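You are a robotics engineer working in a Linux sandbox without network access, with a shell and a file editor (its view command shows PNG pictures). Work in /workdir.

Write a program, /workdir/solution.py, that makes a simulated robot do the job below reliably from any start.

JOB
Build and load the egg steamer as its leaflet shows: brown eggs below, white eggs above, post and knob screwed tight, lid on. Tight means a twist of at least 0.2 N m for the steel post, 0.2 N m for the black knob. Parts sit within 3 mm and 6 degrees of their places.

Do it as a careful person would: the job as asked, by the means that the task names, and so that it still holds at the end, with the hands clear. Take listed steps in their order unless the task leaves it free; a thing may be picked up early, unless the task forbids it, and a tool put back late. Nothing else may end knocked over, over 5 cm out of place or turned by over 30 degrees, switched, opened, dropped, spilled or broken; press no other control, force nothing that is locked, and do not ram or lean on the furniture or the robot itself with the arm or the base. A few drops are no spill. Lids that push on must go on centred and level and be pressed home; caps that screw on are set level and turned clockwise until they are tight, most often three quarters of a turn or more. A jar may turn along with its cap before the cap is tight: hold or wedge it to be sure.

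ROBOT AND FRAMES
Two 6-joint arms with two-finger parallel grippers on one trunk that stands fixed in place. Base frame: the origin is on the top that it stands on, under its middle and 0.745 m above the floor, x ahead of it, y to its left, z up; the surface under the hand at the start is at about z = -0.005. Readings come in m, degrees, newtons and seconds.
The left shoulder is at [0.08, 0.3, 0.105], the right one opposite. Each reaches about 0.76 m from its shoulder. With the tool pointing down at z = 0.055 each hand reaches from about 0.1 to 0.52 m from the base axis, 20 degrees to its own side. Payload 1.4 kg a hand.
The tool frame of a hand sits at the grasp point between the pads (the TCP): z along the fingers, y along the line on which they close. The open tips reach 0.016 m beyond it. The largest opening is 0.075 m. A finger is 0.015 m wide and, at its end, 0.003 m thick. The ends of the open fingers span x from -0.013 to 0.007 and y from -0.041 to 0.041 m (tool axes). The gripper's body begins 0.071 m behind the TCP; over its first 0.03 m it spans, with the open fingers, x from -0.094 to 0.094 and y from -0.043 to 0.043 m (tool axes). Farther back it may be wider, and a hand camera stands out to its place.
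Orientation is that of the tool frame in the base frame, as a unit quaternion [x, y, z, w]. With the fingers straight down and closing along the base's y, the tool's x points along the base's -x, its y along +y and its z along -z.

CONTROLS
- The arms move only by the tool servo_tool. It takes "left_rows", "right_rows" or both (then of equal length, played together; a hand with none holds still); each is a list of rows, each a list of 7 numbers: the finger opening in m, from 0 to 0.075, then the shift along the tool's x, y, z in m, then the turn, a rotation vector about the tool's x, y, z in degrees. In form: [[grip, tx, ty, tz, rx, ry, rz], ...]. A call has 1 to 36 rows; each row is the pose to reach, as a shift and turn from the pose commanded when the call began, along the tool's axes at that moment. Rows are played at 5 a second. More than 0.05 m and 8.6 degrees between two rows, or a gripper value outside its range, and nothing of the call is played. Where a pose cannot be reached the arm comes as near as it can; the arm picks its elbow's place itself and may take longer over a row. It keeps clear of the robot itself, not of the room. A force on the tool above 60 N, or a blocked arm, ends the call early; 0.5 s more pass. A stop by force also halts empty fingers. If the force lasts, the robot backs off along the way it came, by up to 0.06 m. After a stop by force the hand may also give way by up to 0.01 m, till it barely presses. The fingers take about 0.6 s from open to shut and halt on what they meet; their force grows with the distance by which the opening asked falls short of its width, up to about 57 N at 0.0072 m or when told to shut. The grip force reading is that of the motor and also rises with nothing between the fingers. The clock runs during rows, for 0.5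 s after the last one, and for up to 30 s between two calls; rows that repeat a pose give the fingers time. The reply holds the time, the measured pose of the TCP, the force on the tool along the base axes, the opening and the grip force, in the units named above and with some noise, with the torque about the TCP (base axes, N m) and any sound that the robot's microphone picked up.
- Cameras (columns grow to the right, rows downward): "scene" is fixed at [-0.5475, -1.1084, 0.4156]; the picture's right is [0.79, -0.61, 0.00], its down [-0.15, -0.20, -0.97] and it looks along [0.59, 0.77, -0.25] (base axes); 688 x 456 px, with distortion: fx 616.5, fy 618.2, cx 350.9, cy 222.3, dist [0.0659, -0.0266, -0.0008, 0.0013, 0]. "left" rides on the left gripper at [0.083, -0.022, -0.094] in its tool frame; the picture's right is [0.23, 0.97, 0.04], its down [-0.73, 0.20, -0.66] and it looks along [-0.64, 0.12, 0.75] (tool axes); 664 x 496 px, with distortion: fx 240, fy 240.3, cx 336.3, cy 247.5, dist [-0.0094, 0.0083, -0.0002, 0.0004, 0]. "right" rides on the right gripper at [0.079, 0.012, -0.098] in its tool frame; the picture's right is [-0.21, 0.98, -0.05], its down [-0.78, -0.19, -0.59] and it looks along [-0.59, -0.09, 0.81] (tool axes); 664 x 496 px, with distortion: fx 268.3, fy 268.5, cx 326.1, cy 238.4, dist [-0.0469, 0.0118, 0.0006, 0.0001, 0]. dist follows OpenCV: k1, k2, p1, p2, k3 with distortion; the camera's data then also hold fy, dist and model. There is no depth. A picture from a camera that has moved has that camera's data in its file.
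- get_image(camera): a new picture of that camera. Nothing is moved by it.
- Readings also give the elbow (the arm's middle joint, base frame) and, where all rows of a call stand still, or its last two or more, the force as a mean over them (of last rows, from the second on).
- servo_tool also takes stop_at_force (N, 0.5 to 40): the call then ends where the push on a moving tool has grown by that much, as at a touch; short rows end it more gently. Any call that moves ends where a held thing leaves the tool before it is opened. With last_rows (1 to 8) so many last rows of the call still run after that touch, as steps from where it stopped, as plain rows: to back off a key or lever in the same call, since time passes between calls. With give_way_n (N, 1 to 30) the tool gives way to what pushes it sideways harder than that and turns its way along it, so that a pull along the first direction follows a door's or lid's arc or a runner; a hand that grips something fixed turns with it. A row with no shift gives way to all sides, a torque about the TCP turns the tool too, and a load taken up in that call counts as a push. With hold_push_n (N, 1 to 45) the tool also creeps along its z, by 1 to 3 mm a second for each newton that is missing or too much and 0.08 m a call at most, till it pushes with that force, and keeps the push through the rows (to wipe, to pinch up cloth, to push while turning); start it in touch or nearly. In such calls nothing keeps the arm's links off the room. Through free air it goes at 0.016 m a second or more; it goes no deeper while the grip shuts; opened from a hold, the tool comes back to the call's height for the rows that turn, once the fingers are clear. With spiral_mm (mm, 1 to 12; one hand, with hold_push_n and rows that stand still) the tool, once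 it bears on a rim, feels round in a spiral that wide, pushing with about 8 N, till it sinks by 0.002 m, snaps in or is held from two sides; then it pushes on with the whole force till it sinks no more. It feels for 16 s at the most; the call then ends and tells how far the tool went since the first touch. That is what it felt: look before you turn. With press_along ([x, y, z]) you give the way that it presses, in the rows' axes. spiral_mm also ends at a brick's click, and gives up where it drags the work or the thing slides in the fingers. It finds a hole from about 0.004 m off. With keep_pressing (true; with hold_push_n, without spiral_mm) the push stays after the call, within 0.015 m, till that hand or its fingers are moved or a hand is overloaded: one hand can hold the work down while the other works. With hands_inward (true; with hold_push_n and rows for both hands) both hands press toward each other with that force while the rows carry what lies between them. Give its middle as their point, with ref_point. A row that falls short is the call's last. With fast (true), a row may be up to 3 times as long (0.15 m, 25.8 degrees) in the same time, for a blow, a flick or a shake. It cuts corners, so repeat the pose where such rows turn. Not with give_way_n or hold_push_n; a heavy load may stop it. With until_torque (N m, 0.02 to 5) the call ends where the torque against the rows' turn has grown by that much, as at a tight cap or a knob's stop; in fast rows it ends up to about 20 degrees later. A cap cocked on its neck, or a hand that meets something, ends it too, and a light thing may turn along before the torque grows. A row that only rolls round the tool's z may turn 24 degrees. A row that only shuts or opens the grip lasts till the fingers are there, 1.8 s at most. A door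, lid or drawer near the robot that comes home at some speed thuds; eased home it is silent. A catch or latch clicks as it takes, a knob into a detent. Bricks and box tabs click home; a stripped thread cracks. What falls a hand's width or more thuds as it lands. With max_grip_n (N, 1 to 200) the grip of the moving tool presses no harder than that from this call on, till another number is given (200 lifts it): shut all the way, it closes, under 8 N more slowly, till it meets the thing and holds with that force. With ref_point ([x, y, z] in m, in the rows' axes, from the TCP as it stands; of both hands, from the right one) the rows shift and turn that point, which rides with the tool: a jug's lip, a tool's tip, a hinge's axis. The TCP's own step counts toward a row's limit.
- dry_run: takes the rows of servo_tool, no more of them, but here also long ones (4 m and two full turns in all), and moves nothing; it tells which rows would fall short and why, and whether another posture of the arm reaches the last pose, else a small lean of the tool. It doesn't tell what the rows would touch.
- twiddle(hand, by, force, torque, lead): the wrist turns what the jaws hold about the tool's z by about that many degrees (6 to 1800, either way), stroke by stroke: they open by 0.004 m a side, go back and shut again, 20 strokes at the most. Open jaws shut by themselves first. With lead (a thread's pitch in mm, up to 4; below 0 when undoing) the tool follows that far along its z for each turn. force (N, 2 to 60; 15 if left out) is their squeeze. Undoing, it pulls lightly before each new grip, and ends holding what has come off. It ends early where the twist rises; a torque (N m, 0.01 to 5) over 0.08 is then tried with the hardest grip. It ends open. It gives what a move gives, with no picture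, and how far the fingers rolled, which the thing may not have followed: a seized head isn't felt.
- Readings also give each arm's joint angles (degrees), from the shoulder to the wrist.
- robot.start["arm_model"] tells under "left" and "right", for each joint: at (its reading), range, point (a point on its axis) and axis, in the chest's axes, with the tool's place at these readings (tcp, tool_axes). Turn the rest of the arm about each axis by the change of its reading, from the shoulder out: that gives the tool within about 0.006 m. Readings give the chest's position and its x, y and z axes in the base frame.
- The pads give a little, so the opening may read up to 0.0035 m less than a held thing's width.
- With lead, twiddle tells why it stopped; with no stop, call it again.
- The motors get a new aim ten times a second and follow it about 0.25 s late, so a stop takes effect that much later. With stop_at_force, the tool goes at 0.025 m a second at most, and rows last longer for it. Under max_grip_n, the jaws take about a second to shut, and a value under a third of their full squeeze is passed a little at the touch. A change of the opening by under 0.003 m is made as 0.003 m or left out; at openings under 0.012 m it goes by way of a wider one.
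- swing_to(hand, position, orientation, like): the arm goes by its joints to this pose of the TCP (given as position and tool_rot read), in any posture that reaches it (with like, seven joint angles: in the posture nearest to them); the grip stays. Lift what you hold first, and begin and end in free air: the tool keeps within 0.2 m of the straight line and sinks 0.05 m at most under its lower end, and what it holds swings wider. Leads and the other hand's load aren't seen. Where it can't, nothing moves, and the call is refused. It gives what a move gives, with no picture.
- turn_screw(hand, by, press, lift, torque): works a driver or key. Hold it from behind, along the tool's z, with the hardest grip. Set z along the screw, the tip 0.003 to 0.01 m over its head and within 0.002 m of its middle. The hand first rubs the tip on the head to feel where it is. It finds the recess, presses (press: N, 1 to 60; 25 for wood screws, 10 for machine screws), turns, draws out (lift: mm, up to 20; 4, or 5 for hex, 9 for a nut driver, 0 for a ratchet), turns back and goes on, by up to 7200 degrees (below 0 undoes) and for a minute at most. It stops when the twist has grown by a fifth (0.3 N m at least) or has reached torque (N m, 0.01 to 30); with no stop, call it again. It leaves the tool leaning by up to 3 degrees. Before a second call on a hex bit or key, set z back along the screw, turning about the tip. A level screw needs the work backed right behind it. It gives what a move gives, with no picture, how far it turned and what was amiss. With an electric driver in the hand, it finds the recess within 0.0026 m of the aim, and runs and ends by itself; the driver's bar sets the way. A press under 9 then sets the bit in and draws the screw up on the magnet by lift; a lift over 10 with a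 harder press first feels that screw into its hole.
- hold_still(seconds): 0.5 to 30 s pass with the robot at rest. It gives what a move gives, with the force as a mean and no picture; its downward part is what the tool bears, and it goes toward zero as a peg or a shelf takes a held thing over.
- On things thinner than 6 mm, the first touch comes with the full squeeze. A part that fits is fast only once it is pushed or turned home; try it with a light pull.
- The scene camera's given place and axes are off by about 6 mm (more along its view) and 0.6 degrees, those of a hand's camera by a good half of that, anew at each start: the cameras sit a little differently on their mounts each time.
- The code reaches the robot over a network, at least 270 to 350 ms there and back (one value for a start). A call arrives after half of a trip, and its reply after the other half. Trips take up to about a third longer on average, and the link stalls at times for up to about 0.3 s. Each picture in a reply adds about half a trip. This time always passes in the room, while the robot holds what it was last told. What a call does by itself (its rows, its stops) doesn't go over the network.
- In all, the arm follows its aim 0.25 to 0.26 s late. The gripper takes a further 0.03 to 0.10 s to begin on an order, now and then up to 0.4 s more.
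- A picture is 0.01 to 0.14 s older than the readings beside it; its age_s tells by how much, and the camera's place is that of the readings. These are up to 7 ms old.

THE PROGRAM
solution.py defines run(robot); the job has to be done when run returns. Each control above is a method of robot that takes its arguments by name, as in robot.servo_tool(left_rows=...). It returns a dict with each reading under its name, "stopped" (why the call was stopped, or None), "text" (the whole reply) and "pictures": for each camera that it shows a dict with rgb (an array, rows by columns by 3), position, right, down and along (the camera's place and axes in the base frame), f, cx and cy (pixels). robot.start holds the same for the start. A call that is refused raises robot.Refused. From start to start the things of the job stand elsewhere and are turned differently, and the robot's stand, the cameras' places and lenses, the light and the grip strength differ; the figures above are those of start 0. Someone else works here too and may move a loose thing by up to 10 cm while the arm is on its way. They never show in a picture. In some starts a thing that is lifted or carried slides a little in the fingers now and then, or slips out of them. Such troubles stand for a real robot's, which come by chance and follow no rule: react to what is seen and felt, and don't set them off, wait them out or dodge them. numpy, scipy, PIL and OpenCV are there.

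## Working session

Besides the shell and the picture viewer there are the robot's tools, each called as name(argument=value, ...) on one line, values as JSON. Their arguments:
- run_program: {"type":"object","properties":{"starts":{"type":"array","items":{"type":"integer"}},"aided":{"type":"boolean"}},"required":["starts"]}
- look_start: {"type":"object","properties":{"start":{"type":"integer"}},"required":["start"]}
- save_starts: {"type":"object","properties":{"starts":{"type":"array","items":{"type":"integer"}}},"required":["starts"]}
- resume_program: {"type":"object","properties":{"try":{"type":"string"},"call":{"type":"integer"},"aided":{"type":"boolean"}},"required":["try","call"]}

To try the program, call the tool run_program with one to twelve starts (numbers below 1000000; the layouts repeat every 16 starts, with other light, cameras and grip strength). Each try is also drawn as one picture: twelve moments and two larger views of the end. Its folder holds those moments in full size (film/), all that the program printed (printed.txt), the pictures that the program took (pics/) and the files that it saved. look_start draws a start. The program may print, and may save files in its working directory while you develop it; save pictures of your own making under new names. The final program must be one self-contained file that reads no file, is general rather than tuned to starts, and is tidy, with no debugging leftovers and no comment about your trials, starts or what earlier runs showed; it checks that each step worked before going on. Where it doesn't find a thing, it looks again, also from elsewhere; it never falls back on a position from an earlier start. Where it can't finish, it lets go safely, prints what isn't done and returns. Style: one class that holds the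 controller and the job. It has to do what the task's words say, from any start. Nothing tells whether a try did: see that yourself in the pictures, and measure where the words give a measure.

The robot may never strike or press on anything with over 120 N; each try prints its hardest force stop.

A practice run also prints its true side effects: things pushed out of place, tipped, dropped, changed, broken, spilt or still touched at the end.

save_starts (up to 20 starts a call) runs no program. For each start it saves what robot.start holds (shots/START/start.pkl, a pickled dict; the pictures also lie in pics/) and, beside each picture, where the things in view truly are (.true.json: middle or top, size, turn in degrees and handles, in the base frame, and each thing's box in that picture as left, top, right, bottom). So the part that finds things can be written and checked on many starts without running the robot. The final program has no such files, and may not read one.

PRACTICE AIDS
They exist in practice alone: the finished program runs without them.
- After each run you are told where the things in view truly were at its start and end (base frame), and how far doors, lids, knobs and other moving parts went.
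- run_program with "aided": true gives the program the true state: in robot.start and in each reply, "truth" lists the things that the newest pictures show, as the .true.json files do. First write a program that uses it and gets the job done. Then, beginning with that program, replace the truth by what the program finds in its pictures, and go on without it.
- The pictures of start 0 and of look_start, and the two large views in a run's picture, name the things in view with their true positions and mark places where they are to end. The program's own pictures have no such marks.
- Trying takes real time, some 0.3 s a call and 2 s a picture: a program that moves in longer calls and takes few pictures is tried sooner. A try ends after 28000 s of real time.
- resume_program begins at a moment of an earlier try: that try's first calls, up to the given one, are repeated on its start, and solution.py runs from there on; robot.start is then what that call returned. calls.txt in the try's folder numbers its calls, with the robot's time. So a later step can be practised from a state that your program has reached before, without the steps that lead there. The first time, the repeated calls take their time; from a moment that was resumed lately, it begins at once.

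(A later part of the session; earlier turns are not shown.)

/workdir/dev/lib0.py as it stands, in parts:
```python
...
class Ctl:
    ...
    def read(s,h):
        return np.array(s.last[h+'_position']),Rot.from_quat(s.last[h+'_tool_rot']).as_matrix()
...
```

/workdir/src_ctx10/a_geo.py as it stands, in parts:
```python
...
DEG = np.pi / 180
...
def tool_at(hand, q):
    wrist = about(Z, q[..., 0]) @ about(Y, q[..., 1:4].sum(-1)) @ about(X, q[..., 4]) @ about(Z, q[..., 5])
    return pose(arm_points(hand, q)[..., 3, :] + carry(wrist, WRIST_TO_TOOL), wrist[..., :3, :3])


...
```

View /workdir/runs/059_start520/film.png

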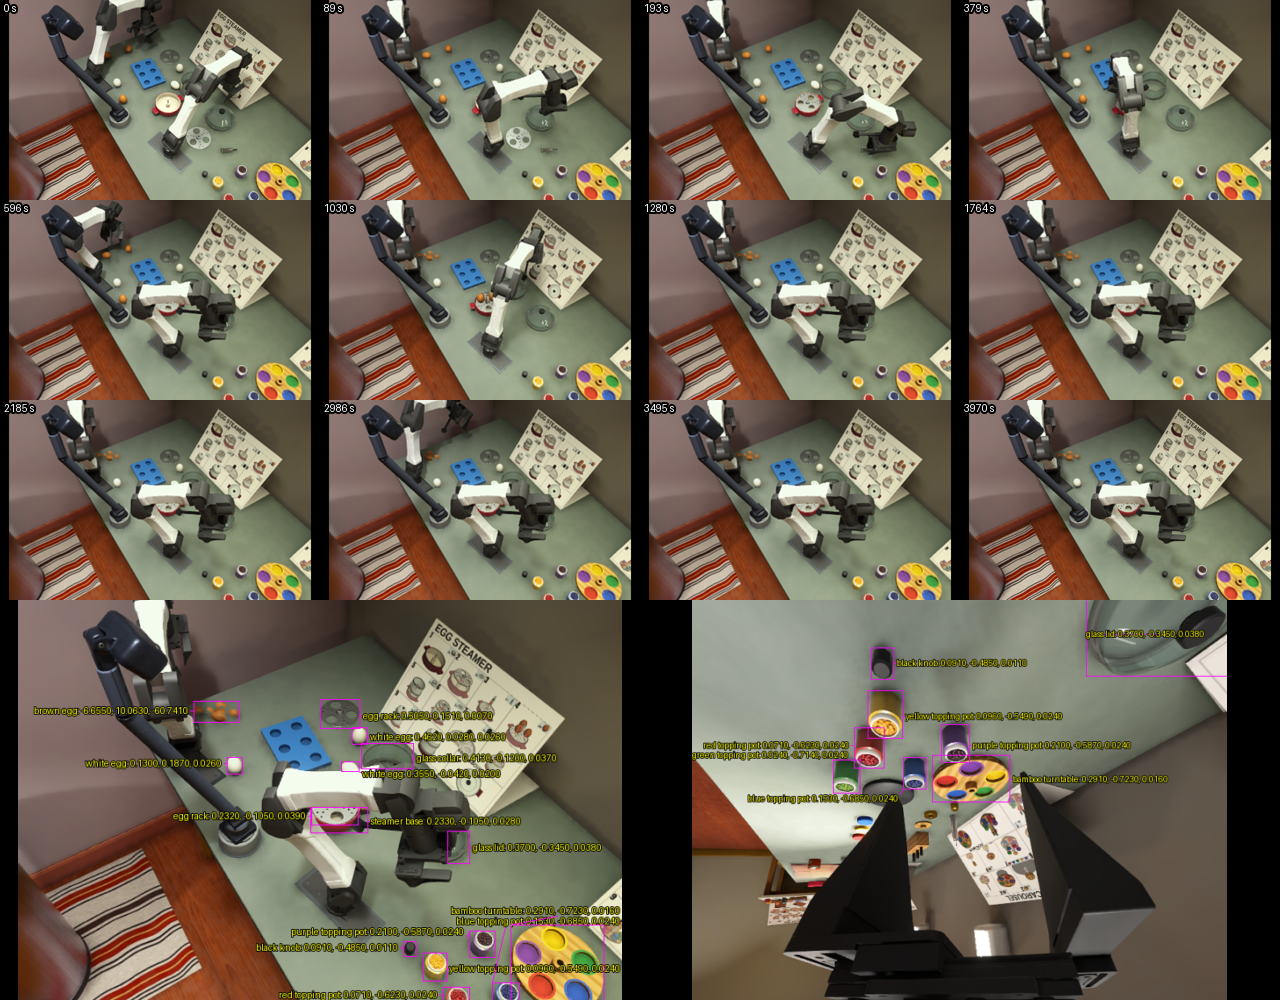

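```bash
cd /workdir/dev && export OMP_NUM_THREADS=1 OPENBLAS_NUM_THREADS=1 && cat > sl.py <<'EOF'
exec(open('off.py').read())
import re
for f in sorted(glob.glob('/workdir/runs/*/notes.txt')):
    L=open(f).read().splitlines();g=p=None
    for i,l in enumerate(L):
        if ' gripped ' in l[:16]:
            g=l
            if 'egg' in p and 'rack' not in p and float(l.split()[3])>47 and abs(float(l.split()[2])/float(l.split()[3])*48-41.6)>2 and float(l.split()[2])>0 and 'RELAY' in p: print('  oblique',f.split('/')[-2],p,g)
        if ' PICK ' in l[:12]: p=l
        if ' STOPPED ' in l[:16] and 'left the tool' in L[i-1] and 'egg' in p and 'rack' not in p:
            q=np.array([float(x) for x in re.findall(r'-?\d+\.\d*',l)[:6]])*DEG
            print(f.split('/')[-2],p,'|',g,'| z %.0f'%tool_at('left',q)[2,3],re.findall(r"'heard': '(\w+)'",L[i-1]))
EOF
python3 sl.py; grep -h "LEAN\|EGGS" ../runs/059_start521/notes.txt | awk '{k=$3 $4 $5} k!=last{print; last=k}' | cut -c1-150 | head -30; grep -h STEP ../runs/059_start521/notes.txt | cut -c1-70
```

```text
379 EGGS [2, 1, 0] [0, 0, 0] [-94.0, -158.0, -56.0] [([0.212, 0.042], [-0.002, 0.062])] []
393 LEAN [3 3 4 4] 1.0/1 1.7/2 0.4/0 ov 382
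394 EGGS [2, 1, 0] [0, 0, 0] [-94.0, -158.0, -56.0] [([0.212, 0.042], [-0.002, 0.062])] []
496 EGGS [2, 0, 0] [0, 0, 0] [-94.0, -158.0, -55.0] [([0.212, 0.041], [-0.002, 0.062])] [[0.211, 0.041]]
499 EGGS [3, 0, 0] [0, 0, 0] [-94.0, -158.0, -55.0] [([0.212, 0.041], [-0.002, 0.062])] [[0.211, 0.041]]
545 EGGS [4, 1, 0] [0, 0, 0] [-94.0, -158.0, -55.0] [([0.212, 0.041], [-0.002, 0.062])] [[0.211, 0.041]]
557 EGGS [4, 1, 1] [0, 0, 0] [-94.0, -158.0, -54.0] [([0.212, 0.042], [-0.002, 0.062])] [[0.211, 0.041]]
573 EGGS [5, 1, 1] [0, 0, 0] [-95.0, -159.0, -56.0] [([0.213, 0.042], [-0.002, 0.062])] [[0.212, 0.041]]
726 EGGS [6, 1, 1] [2, 3, 2] [-95.0, -159.0, -56.0] [([0.213, 0.042], [-0.002, 0.062])] [[0.212, 0.041]]
742 LEAN [1 2 4 4] 3.4/3 1.6/2 1.9/2 ov 733
743 EGGS [6, 1, 1] [2, 3, 2] [-95.0, -159.0, -56.0] [([0.213, 0.042], [-0.002, 0.062])] [[0.212, 0.041]]
790 LEAN [0 4 4 3] 2.7/2 2.3/2 2.4/2 ov 778
791 EGGS [6, 1, 1] [2, 2, 2] [-95.0, -159.0, -56.0] [([0.213, 0.042], [-0.002, 0.062])] [[0.212, 0.041]]
2 STEP finding the parts 2.90 17:07:07 MB 143 cpu 1.45
42 STEP the lower rack 125.60 17:10:54 MB 333 cpu 59.32
102 STEP setting the post on its stud 244.20 17:12:38 MB 333 cpu 69.58
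135 STEP tightening the post 305.40 17:13:37 MB 333 cpu 72.65
274 STEP finding the lower rack's holes 585.10 17:18:28 MB 333 cpu 74.
293 STEP a brown egg 664.40 17:19:23 MB 333 cpu 80.95
321 STEP a brown egg 723.90 17:20:21 MB 333 cpu 90.27
350 STEP a brown egg 786.00 17:21:20 MB 333 cpu 97.90
379 STEP standing the brown eggs upright 845.30 17:22:20 MB 333 cpu 10
394 STEP the collar 908.20 17:23:06 MB 333 cpu 109.57
439 STEP the upper rack 1002.30 17:24:43 MB 333 cpu 117.59
468 STEP setting the knob on the post 1062.00 17:25:46 MB 333 cpu 121.
502 STEP tightening the knob 1130.70 17:26:54 MB 333 cpu 124.47
583 STEP finding the upper rack's holes 1419.60 17:32:12 MB 333 cpu 12
597 STEP a white egg 1478.70 17:32:53 MB 333 cpu 132.27
662 STEP a white egg 1577.00 17:34:29 MB 333 cpu 150.89
695 STEP a white egg 1648.60 17:35:38 MB 333 cpu 164.88
729 STEP standing the white eggs upright 1714.60 17:36:46 MB 333 cpu 1
791 STEP the lid 1900.90 17:38:52 MB 333 cpu 185.64Traceback (most recent call last):
  File "/workdir/dev/sl.py", line 8, in <module>
    if 'egg' in p and 'rack' not in p and float(l.split()[3])>47 and abs(float(l.split()[2])/float(l.split()[3])*48-41.6)>2 and float(l.split()[2])>0 and 'RELAY' in p: print('  oblique',f.split('/')[-2],p,g)
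       ^^^^^^^^^^
TypeError: argument of type 'NoneType' is not iterable
```

```bash
cd /workdir/dev && export OMP_NUM_THREADS=1 OPENBLAS_NUM_THREADS=1 && sed -i "s/g=p=None/g=p=''/" sl.py && python3 sl.py;  awk '$1>=492 && $1<=585' ../runs/059_start521/notes.txt | grep -v " sight\| est \|approach\|before\|path" | cut -c1-150 | head -130
```

```text
  oblique 024_start51 692 PICK white egg right 21.26 lean 108.71 RELAY 704 gripped 52.50 48.23 6.20
032_start94 767 PICK white egg left 0.23 lean 24.00  | 777 gripped 45.50 45.58 6.50 | z 145 ['crash']
  oblique 038_start104 325 PICK brown egg left 18.17 lean 111.67 RELAY 337 gripped 47.10 48.20 14.80
  oblique 053_start403 762 PICK white egg right 16.48 lean 95.73 RELAY 773 gripped 51.00 48.23 16.10
  oblique 054_start499 801 PICK white egg right 20.18 lean 107.98 RELAY 814 gripped 50.50 48.15 14.30
  oblique 055_start499 617 PICK white egg right 20.79 lean 100.04 RELAY 630 gripped 50.80 48.30 15.80
  oblique 058_start499 613 PICK white egg right 20.71 lean 99.30 RELAY 624 gripped 50.80 48.25 15.30
  oblique 059_start515 676 PICK white egg right 21.74 lean 77.09 RELAY 688 gripped 53.60 48.28 15.20
  oblique 059_start520 401 PICK brown egg left 16.92 lean 111.74 RELAY 413 gripped 49.50 48.20 14.80
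059_start520 401 PICK brown egg left 16.92 lean 111.74 RELAY | 413 gripped 49.50 48.20 14.80 | z 102 ['crash']
492 EGGS [2, 1, 0] [0, 0, 0] [-94.0, -158.0, -56.0] [([0.212, 0.042], [-0.002, 0.062])] [[0.211, 0.041]]
493 EGGS [2, 1, 0] [0, 0, 0] [-94.0, -158.0, -56.0] [([0.212, 0.042], [-0.002, 0.062])] [[0.211, 0.041]]
494 EGGS [2, 1, 0] [0, 0, 0] [-94.0, -158.0, -56.0] [([0.212, 0.042], [-0.002, 0.062])] [[0.211, 0.041]]
495 EGGS [2, 1, 0] [0, 0, 0] [-94.0, -158.0, -56.0] [([0.212, 0.042], [-0.002, 0.062])] [[0.211, 0.041]]
496 EGGS [2, 0, 0] [0, 0, 0] [-94.0, -158.0, -55.0] [([0.212, 0.041], [-0.002, 0.062])] [[0.211, 0.041]]
496 PECKS black knob 3
497 EGGS [2, 0, 0] [0, 0, 0] [-94.0, -158.0, -55.0] [([0.212, 0.041], [-0.002, 0.062])] [[0.211, 0.041]]
497 glide [ 0.48 -0.15  5.83] dq [-0.15 -0.18 -1.04  0.95 -0.13 -0.07] F [-1.0, 1.2, 6.4]
497 ONSTUD [-0.68 -1.05  6.85]
498 EGGS [2, 0, 0] [0, 0, 0] [-94.0, -158.0, -55.0] [([0.212, 0.041], [-0.002, 0.062])] [[0.211, 0.041]]
499 EGGS [3, 0, 0] [0, 0, 0] [-94.0, -158.0, -55.0] [([0.212, 0.041], [-0.002, 0.062])] [[0.211, 0.041]]
500 EGGS [3, 0, 0] [0, 0, 0] [-94.0, -158.0, -55.0] [([0.212, 0.041], [-0.002, 0.062])] [[0.211, 0.041]]
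500 glide [-0.27  0.69 -2.6 ] dq [ 0.11 -0.15  0.82 -0.87  0.06  0.1 ] F [-0.7, -2.4, -2.1]
501 EGGS [3, 0, 0] [0, 0, 0] [-94.0, -158.0, -55.0] [([0.212, 0.041], [-0.002, 0.062])] [[0.211, 0.041]]
501 look right [None, True, None, True, True]
501 SEAT black knob True [ 0.16 -0.31  6.66] 0.76
502 EGGS [3, 0, 0] [0, 0, 0] [-94.0, -158.0, -55.0] [([0.212, 0.041], [-0.002, 0.062])] [[0.211, 0.041]]
502 SAVED 12_c502_t1130.7
502 STEP tightening the knob 1130.70 17:26:54 MB 333 cpu 124.47
502 STROKE left 120.00 8.00
503 EGGS [3, 0, 0] [0, 0, 0] [-94.0, -158.0, -55.0] [([0.212, 0.041], [-0.002, 0.062])] [[0.211, 0.041]]
504 EGGS [3, 0, 0] [0, 0, 0] [-94.0, -158.0, -55.0] [([0.212, 0.041], [-0.002, 0.062])] [[0.211, 0.041]]
505 EGGS [3, 0, 0] [0, 0, 0] [-94.0, -158.0, -55.0] [([0.212, 0.041], [-0.002, 0.062])] [[0.211, 0.041]]
505 look left [None, True, None, True]
506 EGGS [3, 0, 0] [0, 0, 0] [-94.0, -158.0, -55.0] [([0.212, 0.041], [-0.002, 0.062])] [[0.211, 0.041]]
507 EGGS [3, 0, 0] [0, 0, 0] [-94.0, -158.0, -55.0] [([0.212, 0.041], [-0.002, 0.062])] [[0.211, 0.041]]
508 EGGS [3, 0, 0] [0, 0, 0] [-94.0, -158.0, -55.0] [([0.212, 0.041], [-0.002, 0.062])] [[0.211, 0.041]]
509 EGGS [3, 0, 0] [0, 0, 0] [-94.0, -158.0, -55.0] [([0.212, 0.041], [-0.002, 0.062])] [[0.211, 0.041]]
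510 EGGS [3, 0, 0] [0, 0, 0] [-94.0, -158.0, -55.0] [([0.212, 0.041], [-0.002, 0.062])] [[0.211, 0.041]]
511 EGGS [3, 0, 0] [0, 0, 0] [-94.0, -158.0, -55.0] [([0.212, 0.041], [-0.002, 0.062])] [[0.211, 0.041]]
512 EGGS [3, 0, 0] [0, 0, 0] [-94.0, -158.0, -55.0] [([0.212, 0.041], [-0.002, 0.062])] [[0.211, 0.041]]
512 IDLE 0.05
513 EGGS [3, 0, 0] [0, 0, 0] [-94.0, -158.0, -55.0] [([0.212, 0.041], [-0.002, 0.062])] [[0.211, 0.041]]
514 EGGS [3, 0, 0] [0, 0, 0] [-94.0, -158.0, -55.0] [([0.212, 0.041], [-0.002, 0.062])] [[0.211, 0.041]]
514 at 1799170033.64
515 EGGS [3, 0, 0] [0, 0, 0] [-94.0, -158.0, -55.0] [([0.212, 0.041], [-0.002, 0.062])] [[0.211, 0.041]]
515 SPIN 120.00 9.00 [ 3.06  2.17 -0.87] ('rel', 106.0, 'z', 132.0, 'base', [212.0, 41.0], -24.0)
516 EGGS [3, 0, 0] [0, 0, 0] [-94.0, -158.0, -55.0] [([0.212, 0.041], [-0.002, 0.062])] [[0.211, 0.041]]
517 EGGS [3, 0, 0] [0, 0, 0] [-94.0, -158.0, -55.0] [([0.212, 0.041], [-0.002, 0.062])] [[0.211, 0.041]]
517 at 1799170046.60
518 EGGS [3, 0, 0] [0, 0, 0] [-94.0, -158.0, -55.0] [([0.212, 0.041], [-0.002, 0.062])] [[0.211, 0.041]]
518 SPIN 120.00 10.30 [ 2.18  0.58 -0.93] ('rel', 347.0, 'z', 131.0, 'base', [212.0, 41.0], -24.0)
519 EGGS [3, 0, 0] [0, 0, 0] [-94.0, -158.0, -55.0] [([0.212, 0.041], [-0.002, 0.062])] [[0.211, 0.041]]
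520 EGGS [3, 0, 0] [0, 0, 0] [-94.0, -158.0, -55.0] [([0.212, 0.041], [-0.002, 0.062])] [[0.211, 0.041]]
520 at 1799170061.05
521 EGGS [3, 0, 0] [0, 0, 0] [-94.0, -158.0, -55.0] [([0.212, 0.041], [-0.002, 0.062])] [[0.211, 0.041]]
521 SPIN 120.00 9.16 [ 2.94  0.38 -0.07] ('rel', 229.0, 'z', 131.0, 'base', [212.0, 41.0], -24.0)
522 EGGS [3, 0, 0] [0, 0, 0] [-94.0, -158.0, -55.0] [([0.212, 0.041], [-0.002, 0.062])] [[0.211, 0.041]]
523 EGGS [3, 0, 0] [0, 0, 0] [-94.0, -158.0, -55.0] [([0.212, 0.041], [-0.002, 0.062])] [[0.211, 0.041]]
523 at 1799170074.17
524 EGGS [3, 0, 0] [0, 0, 0] [-94.0, -158.0, -55.0] [([0.212, 0.041], [-0.002, 0.062])] [[0.211, 0.041]]
524 SPIN 120.00 9.26 [ 3.13  2.03 -3.02] ('rel', 109.0, 'z', 131.0, 'base', [212.0, 41.0], -24.0)
525 EGGS [3, 0, 0] [0, 0, 0] [-94.0, -158.0, -55.0] [([0.212, 0.041], [-0.002, 0.062])] [[0.211, 0.041]]
526 EGGS [3, 0, 0] [0, 0, 0] [-94.0, -158.0, -55.0] [([0.212, 0.041], [-0.002, 0.062])] [[0.211, 0.041]]
526 at 1799170087.68
527 EGGS [3, 0, 0] [0, 0, 0] [-94.0, -158.0, -55.0] [([0.212, 0.041], [-0.002, 0.062])] [[0.211, 0.041]]
527 SPIN 120.00 9.31 [ 2.19  0.87 -1.9 ] ('rel', 349.0, 'z', 130.0, 'base', [212.0, 41.0], -24.0)
528 EGGS [3, 0, 0] [0, 0, 0] [-94.0, -158.0, -55.0] [([0.212, 0.041], [-0.002, 0.062])] [[0.211, 0.041]]
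529 EGGS [3, 0, 0] [0, 0, 0] [-94.0, -158.0, -55.0] [([0.212, 0.041], [-0.002, 0.062])] [[0.211, 0.041]]
529 at 1799170101.03
530 EGGS [3, 0, 0] [0, 0, 0] [-94.0, -158.0, -55.0] [([0.212, 0.041], [-0.002, 0.062])] [[0.211, 0.041]]
530 SPIN 120.00 9.33 [ 3.33  0.8  -0.91] ('rel', 231.0, 'z', 130.0, 'base', [212.0, 41.0], -24.0)
531 EGGS [3, 0, 0] [0, 0, 0] [-94.0, -158.0, -55.0] [([0.212, 0.041], [-0.002, 0.062])] [[0.211, 0.041]]
532 EGGS [3, 0, 0] [0, 0, 0] [-94.0, -158.0, -55.0] [([0.212, 0.041], [-0.002, 0.062])] [[0.211, 0.041]]
532 at 1799170114.50
533 EGGS [3, 0, 0] [0, 0, 0] [-94.0, -158.0, -55.0] [([0.212, 0.041], [-0.002, 0.062])] [[0.211, 0.041]]
533 SPIN 120.00 7.85 [ 1.91  1.89 -2.31] ('rel', 111.0, 'z', 130.0, 'base', [212.0, 41.0], -24.0)
534 EGGS [3, 0, 0] [0, 0, 0] [-94.0, -158.0, -55.0] [([0.212, 0.041], [-0.002, 0.062])] [[0.211, 0.041]]
535 EGGS [3, 0, 0] [0, 0, 0] [-94.0, -158.0, -55.0] [([0.212, 0.041], [-0.002, 0.062])] [[0.211, 0.041]]
535 at 1799170126.24
536 EGGS [3, 0, 0] [0, 0, 0] [-94.0, -158.0, -55.0] [([0.212, 0.041], [-0.002, 0.062])] [[0.211, 0.041]]
536 SPIN 120.00 9.41 [ 2.41  1.44 -3.39] ('rel', 351.0, 'z', 129.0, 'base', [212.0, 41.0], -24.0)
537 EGGS [3, 0, 0] [0, 0, 0] [-94.0, -158.0, -55.0] [([0.212, 0.041], [-0.002, 0.062])] [[0.211, 0.041]]
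538 EGGS [3, 0, 0] [0, 0, 0] [-94.0, -158.0, -55.0] [([0.212, 0.041], [-0.002, 0.062])] [[0.211, 0.041]]
538 at 1799170139.54
539 EGGS [3, 0, 0] [0, 0, 0] [-94.0, -158.0, -55.0] [([0.212, 0.041], [-0.002, 0.062])] [[0.211, 0.041]]
539 SPIN 120.00 9.05 [ 2.3   1.17 -0.39] ('rel', 233.0, 'z', 129.0, 'base', [212.0, 41.0], -24.0)
540 EGGS [3, 0, 0] [0, 0, 0] [-94.0, -158.0, -55.0] [([0.212, 0.041], [-0.002, 0.062])] [[0.211, 0.041]]
541 EGGS [3, 0, 0] [0, 0, 0] [-94.0, -158.0, -55.0] [([0.212, 0.041], [-0.002, 0.062])] [[0.211, 0.041]]
541 at 1799170152.67
542 EGGS [3, 0, 0] [0, 0, 0] [-94.0, -158.0, -55.0] [([0.212, 0.041], [-0.002, 0.062])] [[0.211, 0.041]]
542 SPIN 120.00 9.80 [ 1.59  2.41 -0.96] ('rel', 113.0, 'z', 129.0, 'base', [212.0, 41.0], -24.0)
543 EGGS [3, 0, 0] [0, 0, 0] [-94.0, -158.0, -55.0] [([0.212, 0.041], [-0.002, 0.062])] [[0.211, 0.041]]
544 EGGS [3, 0, 0] [0, 0, 0] [-94.0, -158.0, -55.0] [([0.212, 0.041], [-0.002, 0.062])] [[0.211, 0.041]]
544 at 1799170166.52
545 EGGS [4, 1, 0] [0, 0, 0] [-94.0, -158.0, -55.0] [([0.212, 0.041], [-0.002, 0.062])] [[0.211, 0.041]]
545 SPIN 120.00 9.73 [ 2.4   2.47 -1.76] ('rel', 354.0, 'z', 128.0, 'base', [212.0, 41.0], -24.0)
546 EGGS [4, 1, 0] [0, 0, 0] [-94.0, -158.0, -55.0] [([0.212, 0.041], [-0.002, 0.062])] [[0.211, 0.041]]
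547 EGGS [4, 1, 0] [0, 0, 0] [-94.0, -158.0, -55.0] [([0.212, 0.041], [-0.002, 0.062])] [[0.211, 0.041]]
547 at 1799170180.04
548 EGGS [4, 1, 0] [0, 0, 0] [-94.0, -158.0, -55.0] [([0.212, 0.042], [-0.002, 0.062])] [[0.211, 0.041]]
548 SPIN 120.00 10.82 [ 2.87  1.27 -0.7 ] ('rel', 234.0, 'z', 128.0, 'base', [212.0, 42.0], -24.0)
549 EGGS [4, 1, 0] [0, 0, 0] [-94.0, -158.0, -55.0] [([0.212, 0.042], [-0.002, 0.062])] [[0.211, 0.041]]
550 EGGS [4, 1, 0] [0, 0, 0] [-94.0, -158.0, -55.0] [([0.212, 0.042], [-0.002, 0.062])] [[0.211, 0.041]]
550 at 1799170194.67
551 EGGS [4, 1, 0] [0, 0, 0] [-94.0, -158.0, -54.0] [([0.212, 0.041], [-0.002, 0.062])] [[0.211, 0.041]]
551 SPIN 120.00 10.57 [ 3.53  0.96 -1.21] ('rel', 115.0, 'z', 127.0, 'base', [212.0, 41.0], -24.0)
552 EGGS [4, 1, 0] [0, 0, 0] [-94.0, -158.0, -54.0] [([0.212, 0.041], [-0.002, 0.062])] [[0.211, 0.041]]
553 EGGS [4, 1, 0] [0, 0, 0] [-94.0, -158.0, -54.0] [([0.212, 0.041], [-0.002, 0.062])] [[0.211, 0.041]]
553 at 1799170209.01
554 EGGS [4, 1, 0] [0, 0, 0] [-94.0, -158.0, -54.0] [([0.212, 0.041], [-0.002, 0.062])] [[0.211, 0.041]]
554 SPIN 120.00 9.46 [ 2.35  0.92 -0.83] ('rel', 356.0, 'z', 127.0, 'base', [212.0, 41.0], -24.0)
555 EGGS [4, 1, 0] [0, 0, 0] [-94.0, -158.0, -54.0] [([0.212, 0.041], [-0.002, 0.062])] [[0.211, 0.041]]
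556 EGGS [4, 1, 0] [0, 0, 0] [-94.0, -158.0, -54.0] [([0.212, 0.041], [-0.002, 0.062])] [[0.211, 0.041]]
556 at 1799170222.25
557 EGGS [4, 1, 1] [0, 0, 0] [-94.0, -158.0, -54.0] [([0.212, 0.042], [-0.002, 0.062])] [[0.211, 0.041]]
557 SPIN 120.00 11.26 [ 2.19  1.39 -1.53] ('rel', 237.0, 'z', 127.0, 'base', [212.0, 42.0], -24.0)
558 EGGS [4, 1, 1] [0, 0, 0] [-94.0, -158.0, -54.0] [([0.212, 0.042], [-0.002, 0.062])] [[0.211, 0.041]]
559 EGGS [4, 1, 1] [0, 0, 0] [-94.0, -158.0, -54.0] [([0.212, 0.042], [-0.002, 0.062])] [[0.211, 0.041]]
559 at 1799170237.40
560 EGGS [4, 1, 1] [0, 0, 0] [-94.0, -158.0, -54.0] [([0.212, 0.042], [-0.002, 0.062])] [[0.211, 0.041]]
560 SPIN 120.00 12.02 [ 2.12  1.06 -0.87] ('rel', 117.0, 'z', 126.0, 'base', [212.0, 42.0], -24.0)
561 EGGS [4, 1, 1] [0, 0, 0] [-94.0, -158.0, -54.0] [([0.212, 0.042], [-0.002, 0.062])] [[0.211, 0.041]]
562 EGGS [4, 1, 1] [0, 0, 0] [-94.0, -158.0, -54.0] [([0.212, 0.042], [-0.002, 0.062])] [[0.211, 0.041]]
562 at 1799170253.59
563 EGGS [4, 1, 1] [0, 0, 0] [-94.0, -158.0, -54.0] [([0.212, 0.041], [-0.002, 0.062])] [[0.211, 0.041]]
563 SPIN 120.00 9.74 [ 2.59  1.16 -2.07] ('rel', 357.0, 'z', 126.0, 'base', [212.0, 41.0], -24.0)
564 EGGS [4, 1, 1] [0, 0, 0] [-94.0, -158.0, -54.0] [([0.212, 0.041], [-0.002, 0.062])] [[0.211, 0.041]]
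565 EGGS [4, 1, 1] [0, 0, 0] [-94.0, -158.0, -54.0] [([0.212, 0.041], [-0.002, 0.062])] [[0.211, 0.041]]
565 at 1799170267.59
566 EGGS [4, 1, 1] [0, 0, 0] [-94.0, -157.0, -54.0] [([0.212, 0.041], [-0.002, 0.062])] [[0.211, 0.041]]
566 EXTRA servo_tool {'stopped': 'stopped in row 8 (left hand): the torque grew by the amount asked; the commanded pose is now the measured one', 'sto
567 EGGS [4, 1, 1] [0, 0, 0] [-94.0, -157.0, -54.0] [([0.212, 0.041], [-0.002, 0.062])] [[0.211, 0.041]]
567 SPIN 96.37 13.83 [ 1.97  1.31 -2.34] ('rel', 261.0, 'z', 126.0, 'base', [212.0, 41.0], -24.0)
568 EGGS [4, 1, 1] [0, 0, 0] [-94.0, -157.0, -54.0] [([0.212, 0.041], [-0.002, 0.062])] [[0.211, 0.041]]
568 touch 25.00 7.10 [-0.    0.01 -0.02]
569 EGGS [4, 1, 1] [0, 0, 0] [-94.0, -157.0, -54.0] [([0.212, 0.041], [-0.002, 0.062])] [[0.211, 0.041]]
569 squeeze 24.40 47.80 [-0.    0.11 -0.01]
569 SHUT 24.40 47.80 [ 1.97  1.42 -2.36]
570 EGGS [4, 1, 1] [0, 0, 0] [-94.0, -157.0, -54.0] [([0.212, 0.041], [-0.002, 0.062])] [[0.211, 0.041]]
```

```bash
cd /workdir; ls; wc -l src/*; cat build.sh; ls runs | tail -20
```

```text
__pycache__
build.sh
dev
pics
runs
shots
solution.py
src
src_ctx1
src_ctx10
src_ctx2
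src_ctx3
src_ctx4
src_ctx5
src_ctx6
src_ctx7
src_ctx8
src_ctx9
start0
   130 src/a_geo.py
   211 src/b_shapes.py
   246 src/c_vision.py
    41 src/c_work.py
   291 src/d_state.py
   185 src/e_find.py
   172 src/f_move.py
   312 src/g_plan.py
   364 src/h_handle.py
   234 src/i_job.py
     4 src/z_run.py
  2190 total
#!/bin/bash
# build.sh [experiment file]: dev build; without argument the final file
cd /workdir
if [ -n "$1" ]; then cat src/[a-x]_*.py dev/devtail.py "$1" > solution.py; else cat src/[a-z]_*.py | grep -v '^ *note(' > solution.py; fi
python3 -m py_compile solution.py && wc -l solution.py
054_start505
054_start509
055_start499
055_start512
055_start513
055_start514
055_start523
055_start527
056_start527
057_start527
058_start499
058_start527
058_start543
058_start559
059_start515
059_start519
059_start520
059_start521
059_start527
059_start575
```

```bash
cd /workdir; cat src/c_work.py; cat src/z_run.py
```

```text
# ---------------------------------------------------------------- how the arms move and the parts are held

DRAG = np.array([0.25, 0.5, 0.4, 0.3, 0.3, 0.3]) * DEG
RUN_UP = np.array([1.1, -1.8, -1.5, 0, 0, 1.3]) * DEG
STIFFNESS = np.array([80, 80, 80, 10, 10, 10]) * 1000
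YAWS = np.arange(0, 360, 12) * DEG
LEANS = np.array([-125, -110, -90, -70, -60, -50, -42, -34, -25, -16, -8,
                  0, 8, 16, 24, 32, 40, 46, 52, 58, 64, 75, 90, 110]) * DEG
DODGES = [(0, 0), (3.5, 0), (3.5, 8), (3.5, -8), (0, 18), (0, -18)]
SURVEY = [(0, 300, 220, 0, 22, 0), (40, 260, 220, 0, 22, 0), (50, 220, 160, 20, 2, 75), (55, 200, 160, 90, 0, 75),
          (-25, 230, 160, 85, 0, 75), (0, 220, 135, 0, -6, 0), (40, 230, 160, -85, 0, 75), (-25, 220, 170, -85, 10, 75),
          (-25, 250, 200, -25, 20, 0)]
SEARCH_SPOTS = [(x, y, 0) for x in (560, 120, 340) for y in (-440, -150, 150, 440)] + [(-40, -430, 0), (-40, 430, 0)]
MOST_LEAN = 72 * DEG
HEADROOM = 65
SLACK = 20
HEAVY = 1
TIGHT = 0.2
ATTEMPTS = 9


def hold(points, depth, width, spare, force, weight, hover, entry, leeway=2.2):
    """Points of a part that may go between the pads and how far beyond the TCP, the jaws' figures, the part's
    rough weight in newtons, and how high the hand hovers over a grasp and the part over its seat."""
    return SimpleNamespace(points=np.array(points, float), depth=depth, width=width, spare=spare, force=force,
                           weight=weight, hover=hover, entry=entry, leeway=leeway)


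HOLDS = {
    'rack': hold([(0, 0, 11.5)], 8.5, 20, 23, 30, 0.35, 25, 36),
    'post': hold([(0, 0, 38)], 10, 17, 22, 45, 0.65, 45, 22),
    'knob': hold([(0, 0, 11)], 8.5, 22.6, 22, 30, 0.1, 30, 22),
    'collar': hold([(0, 65.2, 62), (0, -65.2, 62)], 8.5, 2.8, 24, 45, 2.1, 32, 108),
    'lid': hold([(0, 0, 70.5)], 8.5, 26.2, 22, 45, 2.1, 30, 65),
    'egg': hold([(0, 0, -2)], 5, 41.6, 17, 18, 0.5, 48, 24),
    'egg any way round': hold([(0, 0, 0)], 7, 48, 24, 18, 0.5, 48, 24, 9),
}
SEAT_HEIGHTS = {'lower rack': 32.9, 'post': 47.5, 'collar': 31.8, 'upper rack': 100, 'knob': 115, 'lid': 68.6, 'egg': 19.8}
STUD, SKIRT = 9.5, 7


def run(robot):
    EggSteamerJob(robot).work()
```

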